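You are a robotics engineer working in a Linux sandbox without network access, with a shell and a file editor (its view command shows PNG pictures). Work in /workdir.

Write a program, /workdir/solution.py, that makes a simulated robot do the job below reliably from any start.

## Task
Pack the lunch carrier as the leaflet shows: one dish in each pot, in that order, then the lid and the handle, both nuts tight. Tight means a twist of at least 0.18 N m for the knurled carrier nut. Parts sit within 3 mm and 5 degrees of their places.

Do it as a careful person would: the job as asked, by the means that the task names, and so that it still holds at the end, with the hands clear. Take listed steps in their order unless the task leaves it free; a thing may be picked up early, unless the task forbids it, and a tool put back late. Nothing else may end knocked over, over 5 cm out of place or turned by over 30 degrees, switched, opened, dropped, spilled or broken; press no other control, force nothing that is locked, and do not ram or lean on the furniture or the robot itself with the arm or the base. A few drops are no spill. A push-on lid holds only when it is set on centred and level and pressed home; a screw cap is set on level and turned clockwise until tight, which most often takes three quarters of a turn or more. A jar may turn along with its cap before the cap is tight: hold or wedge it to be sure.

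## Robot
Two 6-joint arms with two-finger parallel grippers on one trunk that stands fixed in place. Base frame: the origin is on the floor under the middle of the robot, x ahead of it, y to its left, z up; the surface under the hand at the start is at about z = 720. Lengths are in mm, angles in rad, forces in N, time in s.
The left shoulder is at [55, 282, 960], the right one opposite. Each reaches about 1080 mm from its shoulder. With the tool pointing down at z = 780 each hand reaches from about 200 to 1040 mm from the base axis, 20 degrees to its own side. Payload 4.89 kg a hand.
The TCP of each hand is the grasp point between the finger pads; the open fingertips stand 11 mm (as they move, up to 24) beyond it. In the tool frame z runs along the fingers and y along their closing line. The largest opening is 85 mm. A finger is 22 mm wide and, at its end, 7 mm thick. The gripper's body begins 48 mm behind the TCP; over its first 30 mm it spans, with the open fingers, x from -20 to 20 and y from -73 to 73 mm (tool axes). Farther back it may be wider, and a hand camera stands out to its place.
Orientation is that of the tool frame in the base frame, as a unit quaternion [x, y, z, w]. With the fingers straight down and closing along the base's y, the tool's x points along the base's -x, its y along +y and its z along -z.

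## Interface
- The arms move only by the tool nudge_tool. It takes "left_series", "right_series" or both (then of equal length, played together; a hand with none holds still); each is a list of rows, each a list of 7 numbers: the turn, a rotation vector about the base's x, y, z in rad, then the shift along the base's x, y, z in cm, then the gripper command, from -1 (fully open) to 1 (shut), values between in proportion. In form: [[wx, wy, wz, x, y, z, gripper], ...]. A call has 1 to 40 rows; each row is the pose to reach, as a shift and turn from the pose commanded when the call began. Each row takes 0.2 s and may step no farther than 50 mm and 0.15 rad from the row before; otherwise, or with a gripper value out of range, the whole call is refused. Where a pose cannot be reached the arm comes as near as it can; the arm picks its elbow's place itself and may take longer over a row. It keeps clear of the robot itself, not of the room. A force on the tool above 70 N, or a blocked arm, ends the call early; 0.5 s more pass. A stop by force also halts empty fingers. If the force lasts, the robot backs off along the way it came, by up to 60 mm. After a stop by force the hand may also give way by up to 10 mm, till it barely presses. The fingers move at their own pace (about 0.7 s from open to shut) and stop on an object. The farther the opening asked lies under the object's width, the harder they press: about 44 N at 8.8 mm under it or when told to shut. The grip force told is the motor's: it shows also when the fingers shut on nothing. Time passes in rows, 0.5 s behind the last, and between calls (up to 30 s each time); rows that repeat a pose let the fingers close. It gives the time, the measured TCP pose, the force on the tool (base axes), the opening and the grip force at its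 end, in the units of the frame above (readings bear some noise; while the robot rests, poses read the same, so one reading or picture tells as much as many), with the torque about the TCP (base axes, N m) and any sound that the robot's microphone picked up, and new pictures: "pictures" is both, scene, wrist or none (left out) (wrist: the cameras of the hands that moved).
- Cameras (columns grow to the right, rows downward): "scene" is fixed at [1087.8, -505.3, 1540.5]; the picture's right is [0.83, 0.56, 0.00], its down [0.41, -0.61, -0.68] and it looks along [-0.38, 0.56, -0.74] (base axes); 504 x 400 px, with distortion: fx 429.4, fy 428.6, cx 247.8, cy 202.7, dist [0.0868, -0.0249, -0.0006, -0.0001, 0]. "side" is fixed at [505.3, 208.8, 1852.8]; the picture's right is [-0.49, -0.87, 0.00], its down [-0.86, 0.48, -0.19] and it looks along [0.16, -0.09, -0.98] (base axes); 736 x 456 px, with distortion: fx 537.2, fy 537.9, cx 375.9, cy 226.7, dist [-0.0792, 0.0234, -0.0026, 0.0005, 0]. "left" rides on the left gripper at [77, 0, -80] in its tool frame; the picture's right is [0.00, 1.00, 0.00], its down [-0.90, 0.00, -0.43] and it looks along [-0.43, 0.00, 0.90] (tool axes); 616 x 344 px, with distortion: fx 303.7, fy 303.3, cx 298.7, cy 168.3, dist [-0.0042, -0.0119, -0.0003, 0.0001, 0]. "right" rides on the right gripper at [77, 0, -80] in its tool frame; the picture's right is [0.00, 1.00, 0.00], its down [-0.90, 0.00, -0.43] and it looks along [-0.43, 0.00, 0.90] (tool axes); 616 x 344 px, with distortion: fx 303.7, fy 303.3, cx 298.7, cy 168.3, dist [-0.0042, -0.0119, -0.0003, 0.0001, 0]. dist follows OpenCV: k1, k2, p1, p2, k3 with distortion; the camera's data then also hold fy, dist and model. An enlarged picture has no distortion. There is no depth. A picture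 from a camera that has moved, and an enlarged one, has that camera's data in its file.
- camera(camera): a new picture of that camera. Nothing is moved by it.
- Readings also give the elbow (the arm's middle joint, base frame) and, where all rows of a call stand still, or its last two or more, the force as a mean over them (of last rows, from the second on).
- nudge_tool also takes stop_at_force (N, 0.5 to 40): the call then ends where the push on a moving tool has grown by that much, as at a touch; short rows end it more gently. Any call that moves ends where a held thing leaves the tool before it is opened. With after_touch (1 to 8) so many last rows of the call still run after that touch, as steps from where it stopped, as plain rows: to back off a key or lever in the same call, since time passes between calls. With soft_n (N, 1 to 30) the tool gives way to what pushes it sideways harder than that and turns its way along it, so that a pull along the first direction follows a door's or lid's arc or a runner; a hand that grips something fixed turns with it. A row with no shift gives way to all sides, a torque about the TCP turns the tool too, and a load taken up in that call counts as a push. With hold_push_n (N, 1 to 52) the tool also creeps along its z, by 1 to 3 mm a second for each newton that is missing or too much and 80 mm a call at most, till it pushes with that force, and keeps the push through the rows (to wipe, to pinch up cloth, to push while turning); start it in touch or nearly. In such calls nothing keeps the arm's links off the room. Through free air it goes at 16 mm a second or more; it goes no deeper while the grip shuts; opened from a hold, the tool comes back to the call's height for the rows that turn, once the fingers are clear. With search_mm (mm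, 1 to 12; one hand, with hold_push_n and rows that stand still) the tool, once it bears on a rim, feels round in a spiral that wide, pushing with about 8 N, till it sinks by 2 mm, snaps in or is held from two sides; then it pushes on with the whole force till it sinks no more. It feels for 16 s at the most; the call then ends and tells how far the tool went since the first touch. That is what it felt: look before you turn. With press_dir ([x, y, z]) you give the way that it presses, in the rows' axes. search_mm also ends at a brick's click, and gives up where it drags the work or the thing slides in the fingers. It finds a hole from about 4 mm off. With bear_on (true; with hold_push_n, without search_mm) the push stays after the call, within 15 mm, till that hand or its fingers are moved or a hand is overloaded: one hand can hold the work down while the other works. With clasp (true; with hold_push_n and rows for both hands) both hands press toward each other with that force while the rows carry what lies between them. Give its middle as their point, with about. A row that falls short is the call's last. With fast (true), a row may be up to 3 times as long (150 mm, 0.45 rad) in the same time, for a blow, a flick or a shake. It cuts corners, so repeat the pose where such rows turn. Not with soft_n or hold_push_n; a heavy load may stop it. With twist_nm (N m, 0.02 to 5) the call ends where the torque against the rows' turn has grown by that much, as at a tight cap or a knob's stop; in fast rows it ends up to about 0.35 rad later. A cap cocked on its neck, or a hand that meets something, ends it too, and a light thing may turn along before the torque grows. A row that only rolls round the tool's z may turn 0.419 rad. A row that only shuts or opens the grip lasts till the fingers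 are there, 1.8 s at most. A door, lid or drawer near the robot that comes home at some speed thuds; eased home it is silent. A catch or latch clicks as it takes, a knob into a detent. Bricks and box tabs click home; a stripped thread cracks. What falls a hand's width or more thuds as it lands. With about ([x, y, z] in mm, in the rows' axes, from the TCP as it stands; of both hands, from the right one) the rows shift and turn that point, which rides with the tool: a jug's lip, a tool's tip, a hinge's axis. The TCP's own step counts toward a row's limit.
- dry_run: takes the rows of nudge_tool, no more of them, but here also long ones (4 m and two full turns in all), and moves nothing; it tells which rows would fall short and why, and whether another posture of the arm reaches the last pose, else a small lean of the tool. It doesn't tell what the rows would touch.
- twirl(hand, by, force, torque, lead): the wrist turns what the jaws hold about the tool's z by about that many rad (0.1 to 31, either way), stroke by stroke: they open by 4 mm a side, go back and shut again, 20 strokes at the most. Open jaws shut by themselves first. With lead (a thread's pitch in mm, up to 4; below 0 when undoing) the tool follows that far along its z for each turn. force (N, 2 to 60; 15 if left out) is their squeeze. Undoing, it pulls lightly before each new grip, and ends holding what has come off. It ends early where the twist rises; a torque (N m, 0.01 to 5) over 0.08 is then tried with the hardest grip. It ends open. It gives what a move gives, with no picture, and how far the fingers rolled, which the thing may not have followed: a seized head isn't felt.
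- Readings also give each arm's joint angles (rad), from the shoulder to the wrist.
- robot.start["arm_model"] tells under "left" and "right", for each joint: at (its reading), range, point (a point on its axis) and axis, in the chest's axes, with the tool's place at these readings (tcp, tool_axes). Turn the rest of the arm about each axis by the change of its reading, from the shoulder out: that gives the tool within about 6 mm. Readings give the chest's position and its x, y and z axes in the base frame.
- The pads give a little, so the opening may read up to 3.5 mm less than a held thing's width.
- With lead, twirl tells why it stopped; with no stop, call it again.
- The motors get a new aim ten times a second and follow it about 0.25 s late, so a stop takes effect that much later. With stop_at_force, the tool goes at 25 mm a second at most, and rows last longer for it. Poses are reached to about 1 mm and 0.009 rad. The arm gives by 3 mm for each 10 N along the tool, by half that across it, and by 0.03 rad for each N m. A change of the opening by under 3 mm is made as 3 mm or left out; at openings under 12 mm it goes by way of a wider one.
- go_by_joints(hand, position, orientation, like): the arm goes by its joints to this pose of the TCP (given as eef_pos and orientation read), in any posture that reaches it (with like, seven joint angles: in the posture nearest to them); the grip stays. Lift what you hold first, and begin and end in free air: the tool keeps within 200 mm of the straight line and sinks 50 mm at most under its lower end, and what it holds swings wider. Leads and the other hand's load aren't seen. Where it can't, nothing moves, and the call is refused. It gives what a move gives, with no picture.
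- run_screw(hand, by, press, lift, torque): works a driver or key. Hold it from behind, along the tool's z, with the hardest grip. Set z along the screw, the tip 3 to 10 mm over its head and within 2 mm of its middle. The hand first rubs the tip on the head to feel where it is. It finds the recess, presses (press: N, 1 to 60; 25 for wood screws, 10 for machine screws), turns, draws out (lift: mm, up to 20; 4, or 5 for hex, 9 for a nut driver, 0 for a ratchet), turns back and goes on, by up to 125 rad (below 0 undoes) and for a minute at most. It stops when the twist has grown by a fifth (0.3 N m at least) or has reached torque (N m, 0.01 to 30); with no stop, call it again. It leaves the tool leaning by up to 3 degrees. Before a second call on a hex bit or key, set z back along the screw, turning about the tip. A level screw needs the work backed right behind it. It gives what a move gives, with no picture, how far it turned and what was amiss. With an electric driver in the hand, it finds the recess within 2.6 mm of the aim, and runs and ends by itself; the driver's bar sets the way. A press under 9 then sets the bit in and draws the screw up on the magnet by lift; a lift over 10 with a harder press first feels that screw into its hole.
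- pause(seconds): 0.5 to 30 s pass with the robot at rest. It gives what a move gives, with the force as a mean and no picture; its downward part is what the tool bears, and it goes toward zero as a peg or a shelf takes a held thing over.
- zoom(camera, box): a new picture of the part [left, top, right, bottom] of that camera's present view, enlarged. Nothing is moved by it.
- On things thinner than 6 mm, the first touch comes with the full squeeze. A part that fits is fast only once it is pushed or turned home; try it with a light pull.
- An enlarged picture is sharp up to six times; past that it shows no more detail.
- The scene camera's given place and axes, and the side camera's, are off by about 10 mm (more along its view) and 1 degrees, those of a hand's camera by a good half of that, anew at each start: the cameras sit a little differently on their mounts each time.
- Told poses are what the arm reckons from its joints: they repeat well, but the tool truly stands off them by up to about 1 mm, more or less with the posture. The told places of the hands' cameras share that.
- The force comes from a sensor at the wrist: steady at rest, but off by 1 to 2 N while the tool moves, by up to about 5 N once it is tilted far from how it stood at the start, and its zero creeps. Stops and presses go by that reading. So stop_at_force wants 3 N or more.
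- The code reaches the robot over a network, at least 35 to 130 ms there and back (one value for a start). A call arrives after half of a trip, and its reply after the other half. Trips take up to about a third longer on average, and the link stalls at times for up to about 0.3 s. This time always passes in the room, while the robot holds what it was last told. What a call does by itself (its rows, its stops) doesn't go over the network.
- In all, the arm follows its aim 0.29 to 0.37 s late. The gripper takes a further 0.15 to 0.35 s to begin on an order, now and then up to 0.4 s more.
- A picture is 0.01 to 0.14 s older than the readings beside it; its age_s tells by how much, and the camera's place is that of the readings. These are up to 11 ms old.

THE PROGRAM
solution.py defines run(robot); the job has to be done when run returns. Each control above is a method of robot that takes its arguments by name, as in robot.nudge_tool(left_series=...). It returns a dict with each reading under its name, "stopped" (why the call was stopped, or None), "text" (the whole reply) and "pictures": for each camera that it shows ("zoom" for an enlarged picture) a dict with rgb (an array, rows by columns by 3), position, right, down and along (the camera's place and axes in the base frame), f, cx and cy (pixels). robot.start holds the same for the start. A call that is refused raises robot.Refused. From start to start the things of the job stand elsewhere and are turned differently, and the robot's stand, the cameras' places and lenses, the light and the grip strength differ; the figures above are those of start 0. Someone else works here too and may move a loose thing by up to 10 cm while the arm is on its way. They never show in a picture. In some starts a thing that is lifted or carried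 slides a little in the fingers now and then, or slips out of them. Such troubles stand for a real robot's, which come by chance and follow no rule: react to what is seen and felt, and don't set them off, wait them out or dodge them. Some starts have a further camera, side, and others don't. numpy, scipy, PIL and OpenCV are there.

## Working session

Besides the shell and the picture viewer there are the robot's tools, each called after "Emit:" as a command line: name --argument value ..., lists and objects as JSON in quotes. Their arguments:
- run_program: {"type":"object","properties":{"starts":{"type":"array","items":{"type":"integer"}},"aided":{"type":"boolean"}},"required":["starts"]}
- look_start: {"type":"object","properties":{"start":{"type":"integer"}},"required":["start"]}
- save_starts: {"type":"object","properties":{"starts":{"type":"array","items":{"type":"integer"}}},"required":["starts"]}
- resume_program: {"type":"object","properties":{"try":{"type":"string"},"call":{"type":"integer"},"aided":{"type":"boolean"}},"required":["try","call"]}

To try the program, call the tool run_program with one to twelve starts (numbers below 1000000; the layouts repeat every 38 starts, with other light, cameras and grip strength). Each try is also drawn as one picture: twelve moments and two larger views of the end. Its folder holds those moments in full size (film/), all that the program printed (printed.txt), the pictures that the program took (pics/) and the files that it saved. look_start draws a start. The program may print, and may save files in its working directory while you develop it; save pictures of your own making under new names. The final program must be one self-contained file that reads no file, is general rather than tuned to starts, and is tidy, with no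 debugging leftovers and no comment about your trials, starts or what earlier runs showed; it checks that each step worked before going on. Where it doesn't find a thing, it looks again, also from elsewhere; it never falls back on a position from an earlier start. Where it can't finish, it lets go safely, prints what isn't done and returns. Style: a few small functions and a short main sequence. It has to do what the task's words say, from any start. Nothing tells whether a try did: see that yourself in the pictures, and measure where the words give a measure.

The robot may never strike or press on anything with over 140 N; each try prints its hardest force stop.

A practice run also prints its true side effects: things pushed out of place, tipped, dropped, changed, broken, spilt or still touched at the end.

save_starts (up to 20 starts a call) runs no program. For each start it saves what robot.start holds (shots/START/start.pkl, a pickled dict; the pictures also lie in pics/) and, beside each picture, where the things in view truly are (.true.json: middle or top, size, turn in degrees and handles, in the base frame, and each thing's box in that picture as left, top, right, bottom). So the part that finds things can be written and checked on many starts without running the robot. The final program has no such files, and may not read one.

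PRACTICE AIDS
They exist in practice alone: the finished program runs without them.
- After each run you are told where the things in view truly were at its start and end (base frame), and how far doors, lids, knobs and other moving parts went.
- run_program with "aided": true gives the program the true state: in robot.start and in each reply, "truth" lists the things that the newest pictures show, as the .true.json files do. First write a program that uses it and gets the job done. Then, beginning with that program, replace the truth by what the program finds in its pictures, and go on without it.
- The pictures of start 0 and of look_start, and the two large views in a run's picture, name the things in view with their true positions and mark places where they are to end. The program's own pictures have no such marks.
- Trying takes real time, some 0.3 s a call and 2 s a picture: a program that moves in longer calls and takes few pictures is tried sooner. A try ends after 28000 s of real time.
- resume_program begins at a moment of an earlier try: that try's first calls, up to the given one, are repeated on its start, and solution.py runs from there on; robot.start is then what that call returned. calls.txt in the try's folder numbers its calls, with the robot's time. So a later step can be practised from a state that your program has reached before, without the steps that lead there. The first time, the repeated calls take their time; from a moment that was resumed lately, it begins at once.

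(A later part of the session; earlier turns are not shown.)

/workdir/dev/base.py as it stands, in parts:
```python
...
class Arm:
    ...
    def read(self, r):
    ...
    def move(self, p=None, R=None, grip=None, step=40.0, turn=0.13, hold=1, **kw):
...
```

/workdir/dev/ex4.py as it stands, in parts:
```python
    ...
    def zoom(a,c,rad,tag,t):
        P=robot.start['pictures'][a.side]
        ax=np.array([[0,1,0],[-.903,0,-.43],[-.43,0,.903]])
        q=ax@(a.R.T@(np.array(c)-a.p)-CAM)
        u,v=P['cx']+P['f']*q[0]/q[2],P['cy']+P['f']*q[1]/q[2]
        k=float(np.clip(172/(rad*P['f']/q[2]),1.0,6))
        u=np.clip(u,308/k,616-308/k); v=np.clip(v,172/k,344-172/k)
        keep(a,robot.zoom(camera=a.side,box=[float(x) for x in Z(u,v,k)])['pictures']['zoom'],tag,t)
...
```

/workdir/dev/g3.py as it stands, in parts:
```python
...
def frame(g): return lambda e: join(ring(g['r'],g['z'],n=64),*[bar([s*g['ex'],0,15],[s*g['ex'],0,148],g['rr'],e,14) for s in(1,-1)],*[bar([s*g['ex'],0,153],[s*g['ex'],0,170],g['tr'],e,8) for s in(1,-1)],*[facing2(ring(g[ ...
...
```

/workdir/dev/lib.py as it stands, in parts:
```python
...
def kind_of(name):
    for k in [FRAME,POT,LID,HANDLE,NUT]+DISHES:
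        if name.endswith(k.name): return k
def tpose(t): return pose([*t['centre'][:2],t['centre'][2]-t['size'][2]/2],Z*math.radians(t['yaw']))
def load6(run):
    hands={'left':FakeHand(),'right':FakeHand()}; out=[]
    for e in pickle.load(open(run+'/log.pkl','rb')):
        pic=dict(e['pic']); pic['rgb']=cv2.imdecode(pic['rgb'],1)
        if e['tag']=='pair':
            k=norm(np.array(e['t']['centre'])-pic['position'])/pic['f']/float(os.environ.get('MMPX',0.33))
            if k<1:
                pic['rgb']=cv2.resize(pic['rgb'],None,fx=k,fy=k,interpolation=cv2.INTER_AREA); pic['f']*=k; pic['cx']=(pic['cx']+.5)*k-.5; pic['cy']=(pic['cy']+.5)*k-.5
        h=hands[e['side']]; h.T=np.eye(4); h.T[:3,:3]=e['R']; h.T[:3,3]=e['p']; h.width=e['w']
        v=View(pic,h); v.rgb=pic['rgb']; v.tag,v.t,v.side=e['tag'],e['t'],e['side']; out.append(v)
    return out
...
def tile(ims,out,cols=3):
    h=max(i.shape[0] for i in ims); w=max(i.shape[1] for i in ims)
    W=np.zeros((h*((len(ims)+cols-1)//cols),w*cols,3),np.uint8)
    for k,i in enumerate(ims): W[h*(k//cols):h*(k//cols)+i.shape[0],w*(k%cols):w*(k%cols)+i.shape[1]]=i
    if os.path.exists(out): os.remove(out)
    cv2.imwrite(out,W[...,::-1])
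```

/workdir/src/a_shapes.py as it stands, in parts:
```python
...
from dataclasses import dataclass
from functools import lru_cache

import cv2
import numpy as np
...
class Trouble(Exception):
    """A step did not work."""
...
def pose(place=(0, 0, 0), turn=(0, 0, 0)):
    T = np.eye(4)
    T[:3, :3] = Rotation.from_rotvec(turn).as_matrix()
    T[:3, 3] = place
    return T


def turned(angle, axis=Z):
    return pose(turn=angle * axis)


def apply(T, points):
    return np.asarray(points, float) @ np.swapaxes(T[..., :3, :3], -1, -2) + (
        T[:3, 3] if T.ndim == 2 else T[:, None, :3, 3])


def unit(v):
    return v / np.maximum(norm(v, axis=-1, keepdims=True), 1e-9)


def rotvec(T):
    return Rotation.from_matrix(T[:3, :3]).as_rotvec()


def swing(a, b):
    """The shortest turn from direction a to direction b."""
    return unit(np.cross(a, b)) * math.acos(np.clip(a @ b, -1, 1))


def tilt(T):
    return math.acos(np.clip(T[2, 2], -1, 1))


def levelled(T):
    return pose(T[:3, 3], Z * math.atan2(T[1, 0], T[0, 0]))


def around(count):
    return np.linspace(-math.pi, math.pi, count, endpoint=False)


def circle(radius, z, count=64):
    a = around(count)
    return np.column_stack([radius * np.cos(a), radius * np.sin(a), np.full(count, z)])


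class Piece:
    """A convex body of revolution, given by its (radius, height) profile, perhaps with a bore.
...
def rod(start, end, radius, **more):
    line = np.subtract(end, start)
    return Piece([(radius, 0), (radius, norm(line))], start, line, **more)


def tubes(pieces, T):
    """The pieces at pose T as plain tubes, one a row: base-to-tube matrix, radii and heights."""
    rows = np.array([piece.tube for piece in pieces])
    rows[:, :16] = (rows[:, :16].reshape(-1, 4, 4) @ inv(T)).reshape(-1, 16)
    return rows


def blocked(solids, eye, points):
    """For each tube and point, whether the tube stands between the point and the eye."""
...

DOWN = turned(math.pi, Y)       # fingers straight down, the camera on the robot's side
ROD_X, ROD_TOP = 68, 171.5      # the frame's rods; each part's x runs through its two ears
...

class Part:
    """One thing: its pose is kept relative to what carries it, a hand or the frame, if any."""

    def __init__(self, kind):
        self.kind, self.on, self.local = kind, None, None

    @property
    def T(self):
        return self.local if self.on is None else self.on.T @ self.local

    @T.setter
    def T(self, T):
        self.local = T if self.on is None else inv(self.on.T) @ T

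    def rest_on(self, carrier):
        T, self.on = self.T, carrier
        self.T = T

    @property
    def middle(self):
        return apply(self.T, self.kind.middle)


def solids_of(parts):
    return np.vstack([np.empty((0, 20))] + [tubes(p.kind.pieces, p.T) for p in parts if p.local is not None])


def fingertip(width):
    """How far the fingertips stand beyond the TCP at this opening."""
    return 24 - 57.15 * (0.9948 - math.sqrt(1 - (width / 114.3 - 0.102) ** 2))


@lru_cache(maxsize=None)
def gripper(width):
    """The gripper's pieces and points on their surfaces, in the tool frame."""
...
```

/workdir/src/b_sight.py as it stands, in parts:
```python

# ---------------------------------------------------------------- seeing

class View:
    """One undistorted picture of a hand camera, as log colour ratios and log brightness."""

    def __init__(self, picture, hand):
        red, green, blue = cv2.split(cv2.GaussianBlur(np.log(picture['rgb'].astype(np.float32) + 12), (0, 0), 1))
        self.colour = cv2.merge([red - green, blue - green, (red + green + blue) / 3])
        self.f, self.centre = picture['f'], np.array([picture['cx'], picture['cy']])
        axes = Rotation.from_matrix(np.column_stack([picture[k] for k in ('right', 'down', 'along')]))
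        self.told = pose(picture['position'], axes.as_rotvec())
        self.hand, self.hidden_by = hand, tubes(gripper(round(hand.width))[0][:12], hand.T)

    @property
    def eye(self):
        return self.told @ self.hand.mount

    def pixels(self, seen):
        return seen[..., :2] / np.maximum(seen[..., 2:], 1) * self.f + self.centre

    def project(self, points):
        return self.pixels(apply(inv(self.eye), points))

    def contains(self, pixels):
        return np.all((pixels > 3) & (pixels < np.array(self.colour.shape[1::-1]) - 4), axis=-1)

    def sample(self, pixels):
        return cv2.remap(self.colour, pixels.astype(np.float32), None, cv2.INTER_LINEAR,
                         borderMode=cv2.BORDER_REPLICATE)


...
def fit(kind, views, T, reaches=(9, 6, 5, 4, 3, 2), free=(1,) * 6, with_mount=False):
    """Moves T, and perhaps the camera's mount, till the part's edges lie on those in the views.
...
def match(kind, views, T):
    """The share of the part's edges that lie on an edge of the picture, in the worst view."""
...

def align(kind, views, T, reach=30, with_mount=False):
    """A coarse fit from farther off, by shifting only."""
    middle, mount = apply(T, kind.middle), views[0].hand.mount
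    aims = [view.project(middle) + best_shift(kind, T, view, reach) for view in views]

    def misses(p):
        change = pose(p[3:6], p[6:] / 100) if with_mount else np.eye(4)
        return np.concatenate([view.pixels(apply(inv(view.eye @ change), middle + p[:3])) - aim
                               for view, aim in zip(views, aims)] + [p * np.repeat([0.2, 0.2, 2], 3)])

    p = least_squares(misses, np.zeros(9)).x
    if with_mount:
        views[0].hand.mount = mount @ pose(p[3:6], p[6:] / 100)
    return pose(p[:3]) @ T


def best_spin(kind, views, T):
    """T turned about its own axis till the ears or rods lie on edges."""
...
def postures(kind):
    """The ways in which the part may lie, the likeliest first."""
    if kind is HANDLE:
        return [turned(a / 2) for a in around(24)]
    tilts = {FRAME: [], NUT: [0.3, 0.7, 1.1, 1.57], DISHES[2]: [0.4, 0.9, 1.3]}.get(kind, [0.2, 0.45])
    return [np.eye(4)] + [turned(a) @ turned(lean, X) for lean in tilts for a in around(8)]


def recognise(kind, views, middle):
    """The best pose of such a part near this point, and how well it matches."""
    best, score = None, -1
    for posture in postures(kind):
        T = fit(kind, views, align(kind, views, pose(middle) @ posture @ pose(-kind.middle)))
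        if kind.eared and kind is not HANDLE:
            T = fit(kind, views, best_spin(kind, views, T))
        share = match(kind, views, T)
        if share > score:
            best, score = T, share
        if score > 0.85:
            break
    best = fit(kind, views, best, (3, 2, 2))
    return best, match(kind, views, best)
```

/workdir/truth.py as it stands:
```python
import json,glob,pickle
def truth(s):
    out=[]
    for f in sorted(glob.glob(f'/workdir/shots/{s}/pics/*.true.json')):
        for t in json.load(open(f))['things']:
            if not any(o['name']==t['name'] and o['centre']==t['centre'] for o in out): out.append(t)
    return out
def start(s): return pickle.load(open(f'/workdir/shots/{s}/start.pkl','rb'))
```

```bash
cd /workdir; sed -i 's/around(24)\]/around(48)]/' src/b_sight.py; sed -i "s/MMPX',0.33/MMPX',0.42/" dev/lib.py; cat >> src/b_sight.py <<'E'


def table_map(view, height, area):
    """The picture laid flat on the plane at this height, and where it shows that plane."""
    grid = np.stack(np.meshgrid(*(np.arange(*span, CELL) for span in area), [height], indexing='ij'), axis=-1)[:, :, 0]
    pixels = view.project(grid)
    hidden = blocked(view.fingers, view.eye[:3, 3], grid[::4, ::4].reshape(-1, 3)).any(axis=0)
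    hidden = cv2.resize(hidden.reshape(grid[::4, ::4].shape[:2]).astype(np.float32), grid.shape[1::-1])
    return grid, view.sample(pixels), view.contains(pixels) & (hidden == 0)


def wood_colour(views):
    maps = [table_map(view, BOARD, ((600, 950), (-300, 450))) for view in views]
    colours = np.vstack([colour[shown] for _, colour, shown in maps])
    return np.median(colours[(colours[:, 0] > 0.05) & (colours[:, 1] < -0.1)], axis=0)


def likeness(kind, colours, view):
    return np.exp(-np.sum(((colours - view.hand.wood - kind.colour) / COLOUR_SPREAD) ** 2, axis=-1) / 2)


def sightings(kind, views, foot):
    """Places where a patch of this kind's colour and size shows, the best first."""
    radius, height = kind.patch
    r = norm(np.indices((61, 61)) - 30, axis=0) * CELL / radius
    disc, ring = (np.float32(mask / mask.sum()) for mask in (r < 0.85, (r > 1.2) & (r < 1.5)))
    best = 0
    for view in views:
        grid, colours, shown = table_map(view, foot + height, WORK_AREA)
        best = np.maximum(best, cv2.filter2D(np.float32(likeness(kind, colours, view) * shown), -1, disc - ring))
    while best.max() > 0.04:
        place = grid[np.unravel_index(np.argmax(best), best.shape)]
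        yield place + (kind.middle[2] - height) * Z, best.max()
        best[norm(grid - place, axis=-1) < radius + 20] = 0
E
python - <<'E'
s=open('/workdir/src/b_sight.py').read()
s=s.replace("""# ---------------------------------------------------------------- seeing
""","""# ---------------------------------------------------------------- seeing

BOARD = 730                             # about the height of what the parts stand on
WORK_AREA, CELL = ((460, 1080), (-560, 700)), 3
COLOUR_SPREAD = 0.1, 0.15, 0.3

""")
s=s.replace("""self.hand, self.hidden_by = hand, tubes(gripper(round(hand.width))[0][:12], hand.T)""","""self.hand, self.fingers = hand, tubes(gripper(round(hand.width))[0][:12], hand.T)
        self.hidden_by = self.fingers""")
open('/workdir/src/b_sight.py','w').write(s)
E
cat > dev/t3.py <<'E'
exec(open('/workdir/dev/lib.py').read())
ims=[]
for run in sorted(glob.glob('/workdir/runs/006_*')):
    V=[v for v in load6(run) if v.tag=='survey']; s=int(run.split('start')[1]); T=truth(s); t0=time.time()
    for side in('left','right'):
        vs=[v for v in V if v.side==side]; vs[0].hand.wood=wood_colour(vs)
    print('start',s,V[0].hand.wood,V[-1].hand.wood)
    for kind in [FRAME,POT,LID,HANDLE,NUT]+DISHES:
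        C=[np.array(t['centre']) for t in T if kind_of(t['name']) is kind]; out=[]; left=len(C)
        for i,(p,sc) in enumerate(sightings(kind,V,BOARD)):
            d=min(norm((p-c)[:2]) for c in C); near=min(T[:13],key=lambda t:norm((p-t['centre'])[:2]))
            out.append('%.2f:%s'%(sc,'OK%d'%d if d<25 else near['name'][-5:] if norm((p-near['centre'])[:2])<50 else str(p[:2].astype(int))))
            if i>=len(C)+1: break
        print('   %-10s'%kind.name,*out)
    if s in(0,17): ims+=[v.rgb for v in V]
tile(ims,'/tmp/a.png',2)
E
python dev/t3.py
```

```text
start 0 [ 0.23 -0.35  4.66] [ 0.23 -0.36  4.74]
   frame      0.94:OK3 0.79:r pot 0.77:r pot
   pot        0.86:frame 0.84:OK22 0.81:OK13 0.74:OK11 0.69:r pot 0.64:[994  40]
   lid        0.81:OK7 0.08:[ 670 -158] 0.07:[997 -17]
   handle     0.64:OK16 0.49:OK23 0.28:[955  -8]
   nut        0.44:OK2 0.44:OK5 0.25: flan 0.07: flan
   corn cake  0.89:OK4 0.39:[ 826 -203] 0.36:[1015 -503]
   pork patty 0.87:OK2 0.25:[871 382] 0.24:[889 244]
   sauce tub  0.93:OK4
   flan       0.50:OK2 0.20:r nut 0.19:r nut
start 10 [ 0.19 -0.31  4.88] [ 0.16 -0.31  4.87]
   frame      0.83:r pot 0.77:r pot 0.74:r pot
   pot        0.85:OK19 0.85:OK7 0.80:OK21 0.68:frame 0.62:[1000  -65] 0.60:OK8
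   lid        0.76:OK4 0.13:[ 577 -125] 0.09:r pot
   handle     0.57:OK19 0.52:OK11 0.19:[928 -11]
   nut        0.36:OK5 0.34:OK8 0.31: flan
   corn cake  0.72:OK7 0.34:[ 814 -386] 0.29:r nut
   pork patty 0.75:OK9 0.31:[541 307] 0.26:[541 259]
   sauce tub  0.53:OK10
   flan       0.38:OK11 0.12:r nut 0.12:[ 505 -275]
start 17 [ 0.25 -0.43  4.79] [ 0.27 -0.47  4.97]
   frame      0.87:OK11 0.81:r pot 0.70:r pot
   pot        0.81:OK10 0.80:frame 0.78:OK10 0.69:OK8 0.62:OK12 0.41:[1006 -179]
   lid        0.83:OK11 0.09:[784 -98] 0.06:[ 745 -215]
   handle     0.62:andle 0.54:OK8
   nut        0.48:OK15 0.36:OK5 0.30: flan
   corn cake  0.69:OK9 0.41:[ 895 -218] 0.36:[ 886 -389]
   pork patty 0.77:OK10 0.32:[634 334] 0.29:[637 154]
   sauce tub  0.81:OK6
   flan       0.79:OK9 0.17:r nut 0.13:[ 598 -308]
start 18 [ 0.24 -0.38  4.61] [ 0.26 -0.39  4.62]
   frame      0.91:OK8 0.76:r pot 0.69:r pot
   pot        0.86:frame 0.77:OK10 0.70:OK8 0.64:OK10 0.62:[1000  -86] 0.62:OK6
   lid        0.83:OK9 0.13:[580 -71] 0.06:[712 -95]
   handle     0.60:OK15 0.58:OK15 0.43:[904 -23]
   nut        0.48:OK5 0.29:OK5 0.20:r nut 0.15: flan
   corn cake  0.88:OK14 0.49:[ 799 -560] 0.37:[892 -62]
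   pork patty 0.86:OK11 0.30:[538 304] 0.30:[541 127]
   sauce tub  0.90:OK8
   flan       0.34:OK8 0.13:r nut 0.11:r nut
start 21 [ 0.23 -0.35  4.65] [ 0.26 -0.39  4.54]
   frame      0.79:r pot 0.78:r pot 0.77:OK8
   pot        0.81:OK3 0.79:OK8 0.78:OK24 0.59:OK21 0.56:frame 0.51:[874 598]
   lid        0.76:OK9 0.16:[ 724 -308] 0.07:r pot
   handle     0.60:OK10 0.53:OK20
   nut        0.48:OK11 0.38:OK4 0.33: flan
   corn cake  0.81:OK7 0.38:[ 859 -434] 0.37:[1015   91]
   pork patty 0.80:OK3 0.28:[589 139] 0.27:[967  79]
   sauce tub  0.37:OK5
   flan       0.30:OK3 0.16:r nut 0.16:r nut
start 31 [ 0.23 -0.39  4.73] [ 0.25 -0.43  4.84]
   frame      0.84:OK13 0.79:r pot 0.76:r pot
   pot        0.86:OK3 0.83:OK17 0.75:frame 0.73:OK9 0.69:OK22 0.63:[ 982 -110]
   lid        0.83:OK3 0.14:[ 685 -161] 0.06:[ 553 -137]
   handle     0.61:OK12 0.54:OK21 0.31:[916 -53]
   nut        0.45:OK4 0.44:OK7 0.14: flan 0.08: flan
   corn cake  0.89:OK5 0.37:[ 799 -557] 0.36:[ 796 -245]
   pork patty 0.83:OK7 0.31:[1024 -320] 0.29:[538 220]
   sauce tub  0.29:OK14
   flan       0.21:OK5 0.14:[ 502 -269] 0.13:r nut
start 32 [ 0.18 -0.41  4.78] [ 0.22 -0.43  4.74]
   frame      0.83:OK10 0.83:r pot 0.78:r pot
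   pot        0.85:OK9 0.80:OK20 0.76:frame 0.74:r pot 0.69:r pot 0.51:[850 697]
   lid        0.82:OK10 0.11:r pot 0.07:[ 712 -233]
   handle     0.63:OK22 0.49:OK9
   nut        0.50:OK10 0.32:OK7 0.05: flan
   corn cake  0.81:OK2 0.29:[ 877 -260] 0.27:[ 643 -401]
   pork patty 0.86:OK6 0.39:[901 250] 0.34:[583 139]
   sauce tub  0.82:OK7
   flan       0.15:OK11 0.11:r nut 0.08:r nut
start 35 [ 0.24 -0.41  4.83] [ 0.23 -0.44  4.67]
   frame      0.85:OK17 0.81:r pot 0.69:r pot
   pot        0.80:OK8 0.75:OK12 0.73:frame 0.54:OK5 0.47:[844 664] 0.40:[898 619]
   lid        0.81:OK13 0.19:[718 -71] 0.06:r pot
   handle     0.58:OK15 0.30:OK15
   nut        0.44:OK12 0.22: flan 0.20:OK8 0.10:r nut
   corn cake  0.72:OK13 0.44:[1018   91] 0.41:[ 772 -170]
   pork patty 0.70:OK8 0.25:[1009 -104] 0.24:[628  13]
   sauce tub  0.93:OK8
   flan       0.36:OK12 0.11:[ 562 -263] 0.10:[958  85]
```

```bash
cd /workdir; python - <<'E'
s=open('/workdir/src/b_sight.py').read()
s=s.replace("""        place = grid[np.unravel_index(np.argmax(best), best.shape)]
        yield place + (kind.middle[2] - height) * Z, best.max()
        best[norm(grid - place, axis=-1) < radius + 20] = 0
""","""        near = norm(grid - grid[np.unravel_index(np.argmax(best), best.shape)], axis=-1) < kind.radius
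        place = np.average(grid[near], axis=0, weights=np.maximum(best[near] - best.max() / 2, 0))
        yield place + (kind.middle[2] - height) * Z, best.max()
        best[near] = 0
""")
open('/workdir/src/b_sight.py','w').write(s)
E
cat > dev/t4.py <<'E'
exec(open('/workdir/dev/lib.py').read())
from truth import start
import collections
D=collections.defaultdict(list); E=collections.defaultdict(list)
for run in sorted(glob.glob('/workdir/runs/006_*')):
    A=load6(run); V=[v for v in A if v.tag=='survey']; s=int(run.split('start')[1]); T=truth(s)
    for side in('left','right'):
        vs=[v for v in V if v.side==side]; vs[0].hand.wood=wood_colour(vs)
    for v in A:
        if v.tag=='pair' and v.t['tilt']<20:
            k=kind_of(v.t['name']); P=circle(k.patch[0]*0.55,k.patch[1])+tpose(v.t)[:3,3]
            D[k.name].append(np.median(v.sample(v.project(P)[None])[0],0)-v.hand.wood)
    for kind in [FRAME,POT,LID,HANDLE,NUT]+DISHES:
        C=[np.array(t['centre']) for t in T if kind_of(t['name']) is kind]
        S=[p for (p,sc),i in zip(sightings(kind,V,BOARD),range(7))]
        for c in C: E[kind.name].append(min((p-c for p in S),key=norm)[:2])
for k,d in D.items(): d=np.array(d); print('%-11s'%k,np.median(d,0),d.min(0),d.max(0))
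for k,e in E.items(): e=np.array(e); print('%-11s'%k,e.mean(0),e.std(0),norm(e,axis=1).max().round())
E
python dev/t4.py
```

```text
pot         [-0.17  0.25  0.21] [-0.19  0.23 -0.05] [-0.16  0.28  0.39]
handle      [ 0.49  0.16 -0.4 ] [ 0.36  0.09 -0.59] [ 0.61  0.23 -0.24]
lid         [-0.47  0.83 -0.23] [-0.54  0.77 -0.43] [-0.39  0.89 -0.06]
corn cake   [-0.13  0.04  0.41] [-0.14  0.01  0.18] [-0.11  0.07  0.54]
pork patty  [ 0.18  0.12 -0.34] [ 0.15  0.09 -0.6 ] [ 0.22  0.16 -0.15]
sauce tub   [-0.73 -0.12 -0.05] [-0.82 -0.18 -0.27] [-0.58  0.04  0.18]
flan        [ 0.01 -0.11  0.3 ] [-0.27 -0.74 -0.07] [0.18 0.23 0.62]
nut         [ 0.05 -0.39 -0.32] [-0.02 -0.43 -0.56] [ 0.1  -0.31  0.36]
frame       [0.1  0.69] [4.81 7.81] 15.0
pot         [0.48 9.08] [5.59 6.83] 26.0
lid         [0.13 2.75] [4.18 4.8 ] 9.0
handle      [0.69 2.21] [4.04 5.9 ] 14.0
nut         [-2.59  2.16] [5.25 5.14] 17.0
corn cake   [2.62 0.95] [3.64 4.81] 9.0
pork patty  [0.38 4.35] [5.26 3.94] 12.0
sauce tub   [0.83 4.96] [3.5  5.53] 14.0
flan        [-0.54  5.41] [4.7  7.88] 15.0
```

```bash
cd /workdir; cat > dev/t5.py <<'E'
exec(open('/workdir/dev/lib.py').read())
ims=[]
for run in sorted(glob.glob('/workdir/runs/006_*')):
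    A=load6(run); V=[v for v in A if v.tag=='survey' and v.side=='right']; w=wood_colour(V)
    vs=[v for v in A if v.tag=='pair' and 'flan' in v.t['name']]
    for v in V+vs:
        u=v.project(np.array(vs[0].t['centre'])+[0,0,10]); r=int(40*v.f/norm(v.eye[:3,3]-vs[0].t['centre']))
        ims.append(cv2.resize(cv2.getRectSubPix(v.rgb,(2*r,2*r),tuple(map(float,u))),(130,130)))
        print(np.median(v.sample(v.project(circle(12,10)+vs[0].t['centre'])[None])[0],0)-w,end=' ')
    print()
tile(ims,'/tmp/a.png',8)
E
python dev/t5.py
```

```text
[ 0.18 -0.57 -0.07] [0.01 0.12 0.46] [ 0.16 -0.38  0.08] [-0.03  0.19  0.59] 
[0.04 0.02 0.42] [-0.06  0.19  0.56] [ 0.18 -0.74 -0.02] [-0.1   0.24  0.63] 
[ 0.09 -0.4   0.08] [-0.27  0.25  0.54] [ 0.02 -0.48  0.1 ] [-0.27  0.23  0.54] 
[ 0.11 -0.15  0.18] [-0.03  0.19  0.48] [ 0.16 -0.42 -0.07] [-0.03  0.19  0.55] 
[ 0.16 -0.57  0.04] [ 0.12 -0.31  0.03] [ 0.15 -0.4   0.24] [ 0.18 -0.67  0.05] 
[ 0.17 -0.78 -0.02] [-0.08  0.18  0.55] [ 0.17 -0.66 -0.01] [-0.07  0.19  0.53] 
[0.   0.13 0.49] [0.03 0.06 0.43] [ 0.17 -0.48  0.01] [-0.01  0.17  0.5 ] 
[ 0.09 -0.17  0.1 ] [ 0.12 -0.37 -0.01] [ 0.05 -0.02  0.39] [ 0.15 -0.56  0.1 ] 
```

View /tmp/a.png

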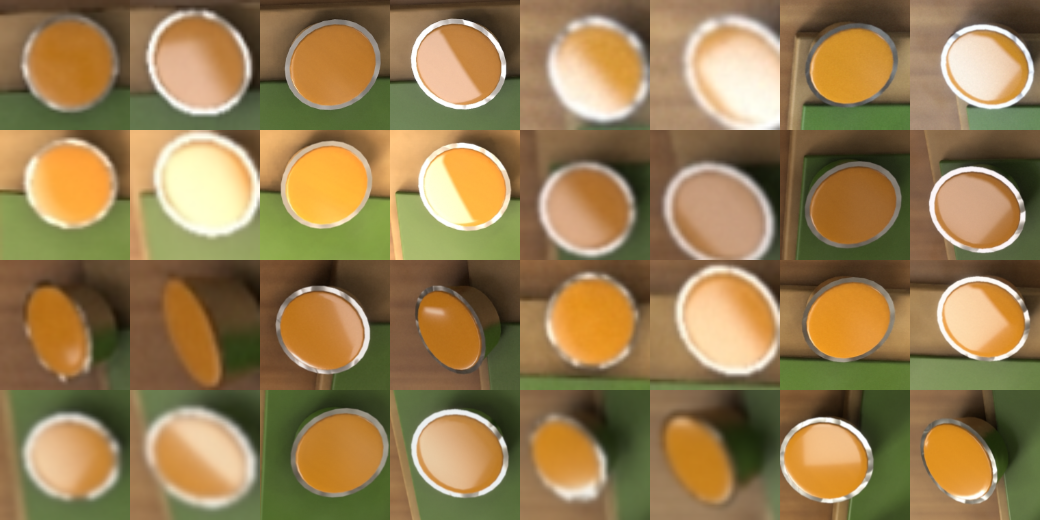

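```bash
cd /workdir; python - <<'E'
s=open('src/a_shapes.py').read()
s=s.replace('''def levelled(T):
    return pose(T[:3, 3], Z * math.atan2(T[1, 0], T[0, 0]))
''','''def levelled(T):
    return pose(T[:3, 3]) @ pose(turn=swing(T[:3, 2], Z) + rotvec(np.eye(4))) @ pose(turn=rotvec(T))


def raised(T, height):
    return pose(height * Z) @ T


def distance(a, b):
    return norm(a[:3, 3] - b[:3, 3])
''').replace("swing(T[:3, 2], Z) + rotvec(np.eye(4))","swing(T[:3, 2], Z)").replace("pose(T[:3, 3]) @ pose(turn=swing(T[:3, 2], Z)) @","pose(T[:3, 3], swing(T[:3, 2], Z)) @")
a=s.index("DOWN = turned"); b=s.index("class Part:")
s=s[:a]+'''BOARD = 730                     # about the height of what the parts stand on
DOWN = turned(math.pi, Y)       # fingers straight down, the camera on the robot's side
ROD_X, ROD_TOP = 68, 171.5      # the frame's rods; each part's x runs through its two ears
POT_SEAT, POT_STEP, POT_FLOOR, LID_SEAT, HANDLE_SEAT = 6, 34, 6, 142, 150
NUT_START, NUT_SEAT, NUT_PITCH = 160, 154, 1.0


def fingertip(width):
    """How far the fingertips stand beyond the TCP at this opening."""
    return 24 - 57.15 * (0.9948 - math.sqrt(1 - (width / 114.3 - 0.102) ** 2))


@dataclass
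class Grip:
    width: float        # of what is between the fingers
    squeeze: float      # the opening to ask for
    wide: float         # the opening to come with
    loose: float        # the opening to let go with
    point: tuple        # where the pads meet the part
    bite: float         # how far the fingertips reach past that point
    ways: list          # turns of the whole grasp: (about the part's axis, of the hand, lean, its axis)

    def poses(self):
        """The tool's poses in the part's frame."""
        return [turned(swivel) @ pose(self.point + 5 * abs(math.sin(lean)) * Z) @ turned(spin) @ turned(lean, axis)
                @ DOWN @ pose((self.bite - fingertip(self.width)) * Z) for swivel, spin, lean, axis in self.ways]


@dataclass(eq=False)
class Kind:
    name: str
    pieces: list        # its origin is the middle of its foot
    colour: tuple       # log red/green, log blue/green and log brightness, against the wood
    patch: tuple        # radius and height of the patch that has this colour
    grip: Grip
    eared: bool = False
    entry: float = None     # the height at which a rod enters it
    shading: float = 1      # how much brightness counts in its edges, beside colour

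    def __post_init__(self):
        self.points = np.vstack([piece.skin[::4] for piece in self.pieces])
        self.middle = Z * self.points[:, 2].max() / 2
        self.radius = norm(self.points - self.middle, axis=1).max()
        self.spins = [turned(a) for a in around(2 if self.eared else 24)]


def ears(radius, top, tab):
    return [piece for side in (1, -1) for piece in (
        Piece([(radius, top - 4), (radius, top)], side * ROD_X * X, bore=4, rings=[(radius, top), (4, top)]),
        Piece([(6.5, top - 4), (6.5, top + 1)], side * tab * X))]


def leaning(most, step=0.2, swivels=(0,), spins=(0,), axis=Y):
    return [(swivel, spin, lean, axis) for lean in np.arange(-most, most + 0.01, step)
            for swivel in swivels for spin in spins]


def dish(name, pieces, colour, width, squeeze, height, bite):
    return Kind(name, pieces, colour, (width / 2 - 1, 20),
                Grip(width, squeeze, width + 16, width + 6, (0, 0, height), bite, leaning(1.0)), shading=0.35)


FRAME = Kind('frame', [Piece([(58, 0), (58, 6)], rings=[(58, 6)])] + [piece for s in (1, -1) for piece in (
    rod((s * ROD_X, 0, 6), (s * ROD_X, 0, 150), 2.85, outline=1),
    Piece([(3.05, 150), (3.05, ROD_TOP - 1), (2.2, ROD_TOP)], s * ROD_X * X, outline=1),
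    Piece([(11, 0), (11, 7)], s * 60 * X))], (-0.2, 0.32, 0.2), (58, 6),
    Grip(6, 0, 30, 30, (ROD_X, 0, 150), 8, leaning(0.6, spins=around(4))), eared=True)
POT = Kind('pot', [Piece([(54.35, 34), (54.35, 38)], bore=50.8, rings=[(54.35, 36.5), (50.8, 36.5)]),
                   Piece([(53.5, 4), (53.5, 34)], bore=51), Piece([(49, 0), (49, 6)])] + ears(9.5, 30, 59),
           (-0.18, 0.26, 0.25), (50, 20),
           Grip(5, 0, 30, 16, (0, 52.3, 28), 8, leaning(0.3, 0.15, (0, 0.2, -0.2), around(2))), eared=True, entry=26)
LID = Kind('lid', [Piece([(55, 4), (55, 7)], rings=[(55, 6.7)]), Piece([(49, 0), (49, 4)]),
                   Piece([(11, 18), (11, 26.5), (9.5, 28)], outline=0.5), Piece([(7.5, 7), (7.5, 18)])]
           + ears(9.5, 8, 57), (-0.48, 0.84, -0.25), (55, 8),
           Grip(22, 0, 45, 36, (0, 0, 22), 9, leaning(0.4, spins=[math.pi / 2])), eared=True, entry=4)
HANDLE = Kind('handle', [Piece([(7, -31), (8.75, -20), (8.75, 20), (7, 31)], 52.5 * Z, X, outline=1)] + [
    piece for s in (1, -1) for piece in (rod((s * 35, 0, 15), (s * 35, 0, 52), 2.5),
                                         rod((s * 56, 0, 4), (s * 35, 0, 15), 2.5))] + ears(12, 4, 56),
              (0.5, 0.17, -0.43), (14, 55),
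              Grip(17.5, 0, 45, 36, (0, 0, 52.5), 14, leaning(0.4, axis=X)), eared=True, entry=0)
NUT = Kind('nut', [Piece([(13.5, 6), (13.5, 16)], rings=[(3.3, 16), (13.5, 16)], outline=0.7),
                   Piece([(6, 0), (6, 6)], outline=0.7)], (0.08, -0.46, -0.3), (13.5, 12),
           Grip(27, 24, 42, 35, (0, 0, 11), 4, leaning(1.0)), entry=0, shading=0.6)
DISHES = [
    dish('corn cake', [Piece([(24, 0), (27.8, 5), (27.8, 15.3), (24, 20)], outline=1)],
         (-0.14, 0.05, 0.42), 56, 50.5, 11, 6),
    dish('pork patty', [Piece([(23, 0), (26.6, 4), (26.6, 18), (22, 22)], outline=1)],
         (0.17, 0.13, -0.35), 54, 51, 12, 6),
    dish('sauce tub', [Piece([(24.5, 16), (24.5, 22)], outline=1), Piece([(19, 0), (23, 16)], outline=1)],
         (-0.75, -0.13, -0.08), 49, 47.5, 18, 12),
    dish('flan', [Piece([(27, 19), (27, 20)], rings=[(27, 20), (24.1, 20)]), Piece([(21, 0), (25.5, 19)])],
         (0.15, -0.5, 0.03), 54, 49.5, 18, 12)]


'''+s[b:]
a=s.rindex("def fingertip(width):"); b=s.index("@lru_cache(maxsize=None)")
s=s[:a]+s[b:]
s=s.replace('''        return apply(self.T, self.kind.middle)
''','''        return apply(self.T, self.kind.middle)

    @property
    def points(self):
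        return apply(self.T, self.kind.points)
''')
s=s.replace("from functools import lru_cache\n","from functools import lru_cache\nfrom itertools import islice\n")
open('src/a_shapes.py','w').write(s)

s=open('src/b_sight.py').read()
s=s.replace("""BOARD = 730                             # about the height of what the parts stand on
WORK_AREA, CELL = ((460, 1080), (-560, 700)), 3
COLOUR_SPREAD = 0.1, 0.15, 0.3
""","""WORK_AREA, CELL = ((460, 1080), (-560, 700)), 3     # where parts are looked for, and how finely
GOOD_MATCH = 0.6
""")
s=s.replace("""def __init__(self, picture, hand):""","""def __init__(self, picture, hand):""")
s=s.replace("""        axes = Rotation.from_matrix(np.column_stack([picture[k] for k in ('right', 'down', 'along')]))
        self.told = pose(picture['position'], axes.as_rotvec())
        self.hand, self.fingers = hand, tubes(gripper(round(hand.width))[0][:12], hand.T)
        self.hidden_by = self.fingers
""","""        self.hand, self.told = hand, camera_pose(picture)
        self.hidden_by = self.fingers = tubes(gripper(round(hand.width))[0][:12], hand.T)

    def behind(self, parts):
        \"\"\"This view, minding what these parts hide.\"\"\"
        self.hidden_by = np.vstack([self.fingers, solids_of(parts)])
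        return self
""")
s=s.replace("class View:","""def camera_pose(picture):
    axes = Rotation.from_matrix(np.column_stack([picture[k] for k in ('right', 'down', 'along')]))
    return pose(picture['position'], axes.as_rotvec())


class View:""")
a=s.index("def recognise("); b=s.index("def table_map")
s=s[:a]+'''def settle(kind, views, T):
    """The final fit. What seems to stand nearly level is taken to stand level."""
    T = fit(kind, views, T, (4, 3, 2))
    if tilt(T) < (0.13 if kind in DISHES else 0.05):
        T = fit(kind, views, levelled(T), (4, 3, 2, 2), (0, 0, 1, 1, 1, 1))
    return T


def recognise(kind, views, guess):
    """The best pose of such a part near the guess, and how well it matches."""
    best = fit(kind, views, guess)
    score = match(kind, views, best)
    for posture in [pose(turn=rotvec(guess))] + postures(kind):
        if score > 0.85:
            break
        T = fit(kind, views, align(kind, views, pose(apply(guess, kind.middle)) @ posture @ pose(-kind.middle)))
        if kind.eared and kind is not HANDLE:
            T = fit(kind, views, best_spin(kind, views, T))
        share = match(kind, views, T)
        if share > score + 0.01:
            best, score = T, share
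    return settle(kind, views, best), score


'''+s[b:]
s=s.replace("def align(kind, views, T, reach=30,","def align(kind, views, T, reach=48,")
s=s.replace("""    return np.exp(-np.sum(((colours - view.hand.wood - kind.colour) / COLOUR_SPREAD) ** 2, axis=-1) / 2)""",
"""    spread = np.array([0.07, 0.1, 0.25]) + 0.2 * np.abs(kind.colour)
    return np.exp(-np.sum(((colours - view.hand.wood - kind.colour) / spread) ** 2, axis=-1) / 2)""")
s=s.replace("""        place = np.average(grid[near], axis=0, weights=np.maximum(best[near] - best.max() / 2, 0))
        yield place + (kind.middle[2] - height) * Z, best.max()
""","""        yield np.average(grid[near], axis=0, weights=np.maximum(best[near] - best.max() / 2, 0)) - height * Z
""").replace("Places where a patch of this kind's colour and size shows, the best first.","Places where such a part's foot may be, by the colour and size of its patch, the best first.")
open('src/b_sight.py','w').write(s)
E
cat > src/c_hand.py <<'E'


# ---------------------------------------------------------------- the arms

SAFE_HEIGHT = BOARD + 255       # here the hand and its load clear everything
LONGEST, MOST_SPIN, MOST_LEAN = 806, 2.35, 1.2
FINEST = 0.42                   # mm a pixel: pictures are enlarged no further


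def attitude(T):
    """The tool's lean from straight down, about x and y, and its spin about the vertical."""
    lean = swing(-Z, T[:3, 2])
    flat = pose(turn=-lean) @ T @ DOWN
    return np.r_[lean[:2], math.atan2(flat[1, 0], flat[0, 0])]


def tool(place, lean_x=0, lean_y=0, spin=0):
    return pose(place, (lean_x, lean_y, 0)) @ turned(spin) @ DOWN


def backed(T, length):
    return T @ pose(-length * Z)


class Hand:
    def __init__(self, robot, side):
        self.robot, self.side, self.out = robot, side, 1 if side == 'left' else -1
        self.shoulder = np.add(robot.start['chest position'], robot.start['arm_model'][side]['point'][0])
        self.read(robot.start)
        self.opening = 85
        self.lens = robot.start['pictures'][side]
        self.camera = inv(self.T) @ camera_pose(self.lens)
        self.mount, self.wood = np.eye(4), None     # the camera's error in place, and its colour of wood

    def read(self, reply):
        place, turn, self.moment, self.width = (reply[f'{self.side}_{name}']
                                                for name in ('eef_pos', 'orientation', 'moment', 'grip_width'))
        self.T = pose(place, Rotation.from_quat(turn).as_rotvec())

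    def wrist(self, T):
        """The wrist's three joints for this pose, from the tool to the forearm."""
        last = T[:3, 3] - 242 * T[:3, 2]
        x, y, _ = last - self.shoulder
        heading = math.atan2(y, x) + self.out * math.asin(134 / max(math.hypot(x, y), 134))
        across = np.array([-math.sin(heading), math.cos(heading), 0])
        middle = last - 100 * unit(np.cross(T[:3, 2], across))
        return np.array([last, middle, middle + self.out * 134 * across])

    def stretch(self, T):
        return norm(self.wrist(T)[2] - self.shoulder)

    def strain(self, T):
        """How awkward this pose is. The wrist is kept in from the left, where the table meets a wall."""
        *lean, spin = attitude(T)
        stretch = self.stretch(T)
        if stretch > LONGEST or abs(spin) > MOST_SPIN or norm(lean) > MOST_LEAN:
            return math.inf
        return (max(stretch - 765, 0) + max(self.wrist(T)[0, 1] - 330, 0)) / 25 + 0.3 * abs(spin) + 1.5 * norm(lean)

    def eased(self, T):
        """The pose, leaning as much as it takes to be in reach."""
        axis = unit(np.cross(T[:3, 3] - self.shoulder, Z))
        leans = [pose(T[:3, 3], lean * axis) @ pose(turn=rotvec(T)) for lean in np.arange(0, 0.9, 0.03)]
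        return next((U for U in leans if self.stretch(U) <= LONGEST), leans[-1])

    def play(self, steps, **guard):
        """Runs through these (pose, opening) steps in one call. Tells why it stopped, if it did."""
        rows = [np.r_[rotvec(T @ inv(self.T)), (T - self.T)[:3, 3] / 10,
                      np.clip(1 - (opening - 0.4) / 42.55, -1, 1)].tolist() for T, opening in steps]
        reply = self.robot.nudge_tool(**{self.side + '_series': rows}, **guard)
        self.read(reply)
        self.opening = steps[-1][1]
        return reply['stopped']

    def grip(self, opening):
        if opening != self.opening:
            self.play([(self.T, opening)] * 2)

    def go(self, goal, step=40, touch=None):
        """Moves straight to the goal, by step mm a row. With touch, tells whether that force ended the move."""
        for _ in range(12):
            here, there = (np.r_[T[:3, 3], attitude(T)] for T in (self.T, goal))
            count = math.ceil(max(distance(self.T, goal) / step, norm((there - here)[3:]) / 0.14, 1))
            line = np.linspace(here, there, count + 1)[1:21]
            steps = [(tool(p[:3], *p[3:]), self.opening) for p in line]
            stopped = self.play(steps + steps[-1:], **({'stop_at_force': touch} if touch else {}))
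            if stopped and 'left the tool' not in stopped:
                if touch:
                    return True
                raise Trouble(f'the {self.side} arm was stopped: {stopped}')
            if not stopped and count == len(line):
                break
        if distance(self.T, goal) > 6:
            raise Trouble(f'the {self.side} arm fell short')
        return False

    def aloft(self, T):
        return self.eased(raised(T, max(SAFE_HEIGHT - T[2, 3], 0)))

    def travel(self, goal):
        """Goes up, across and down."""
        if norm((goal - self.T)[:2, 3]) > 40:
            for T in (self.T, goal):
                if T[2, 3] < SAFE_HEIGHT - 5:
                    self.go(self.aloft(T))
        self.go(goal)

    def park(self):
        home = tool((420, 330 * self.out, SAFE_HEIGHT + 65))
        if distance(self.T, home) > 10:
            self.travel(home)

    def look(self, points=None, margin=12):
        """A picture, enlarged about these points if any are given."""
        size = np.array(self.lens['rgb'].shape[1::-1])
        middle, share = size / 2, 1
        if points is not None:
            seen = apply(inv(self.T @ self.camera @ self.mount), points)
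            scale = self.lens['f'] / np.maximum(seen[:, 2:], 20)
            pixels = seen[:, :2] * scale + (self.lens['cx'], self.lens['cy'])
            low, high = np.clip([pixels.min(axis=0) - margin * scale.mean(), pixels.max(axis=0) + margin * scale.mean()],
                                0, size)
            middle, share = (low + high) / 2, np.clip(max(*(high - low) / size, FINEST * scale.mean()), 1 / 6, 1)
        corner = np.clip(middle - share * size / 2, 0, size - share * size)
        reply = self.robot.zoom(camera=self.side, box=np.r_[corner, corner + share * size].round(2).tolist())
        return View(reply['pictures']['zoom'], self)

    def calibrate(self, kind, foot):
        """Finds how the camera truly sits, from pictures of one part. Tells whether that worked."""
        low = foot + 215 * Z
        stations = [tool(low, spin=spin) for spin in (0, 2, 1, -1, -2)] + [tool(low + 185 * Z)]
        for spin, pitch in ((0, 0.5), (self.out * math.pi / 2, -0.3)):
            aimed = turned(spin) @ turned(pitch, Y) @ DOWN
            stations.append(pose(foot + kind.middle - apply(aimed @ self.camera, (430 - 150 * max(pitch, 0)) * Z)) @ aimed)
        self.travel(stations[0])
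        views = []
        for station in stations[:2] + stations[4:]:
            self.go(self.eased(station))
            views.append(self.look(foot + circle(78, 20), 25))
        T = fit(kind, views, align(kind, views, pose(foot), with_mount=True), with_mount=True)
        T = fit(kind, views, best_spin(kind, views[:3], T), (5, 4, 3, 2, 2), with_mount=True)
        if match(kind, views, T) < 0.7:
            self.mount = np.eye(4)
            return False
        return True
E
sed -i 's/for spin in (0, 2, 1, -1, -2)\]/for spin in (0, 2, -2)]/; s/for station in stations\[:2\] + stations\[4:\]:/for station in stations:/' src/c_hand.py
python - <<'E'
exec(open('/workdir/dev/lib.py').read())
from truth import start
class R: pass
r=R(); r.start=start(0)
for side in('left','right'):
    h=Hand(r,side); print(h.shoulder,h.wrist(h.T),h.stretch(h.T),attitude(h.T)); print(np.array(r.start['arm_model'][side]['point'])[[4,5]]+[0,0,960]); print(h.camera)
    print(h.stretch(h.eased(tool((950,0,985)))),attitude(h.eased(tool((950,0,985)))))
E
```

```text
[ 59.8 420.  959.9] [[ 554.9   267.3  1295.  ]
 [ 454.97  271.06 1295.  ]
 [ 460.    404.96 1295.  ]] 522.1879901506305 [ 0. -0.  0.]
[[ 459.9  397.9 1295. ]
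 [ 455.1  271.  1295. ]]
[[  0.    -0.9   -0.43  76.4 ]
 [  1.     0.     0.    -0.1 ]
 [ -0.    -0.43   0.9  -79.2 ]
 [  0.     0.     0.     1.  ]]
803.7870096632253 [-0.19 -0.41  0.  ]
[  59.8 -420.   959.9] [[ 566.7  -229.2  1311.1 ]
 [ 467.3  -240.18 1311.1 ]
 [ 482.01 -373.37 1311.1 ]] 551.163560545012 [-0.  0.  0.]
[[ 481.1 -366.4 1311.2]
 [ 467.1 -240.2 1311.2]]
[[ -0.    -0.9   -0.43  76.1 ]
 [  1.    -0.    -0.    -0.05]
 [ -0.    -0.43   0.9  -79.8 ]
 [  0.     0.     0.     1.  ]]
803.7870096632253 [ 0.19 -0.41 -0.  ]
```

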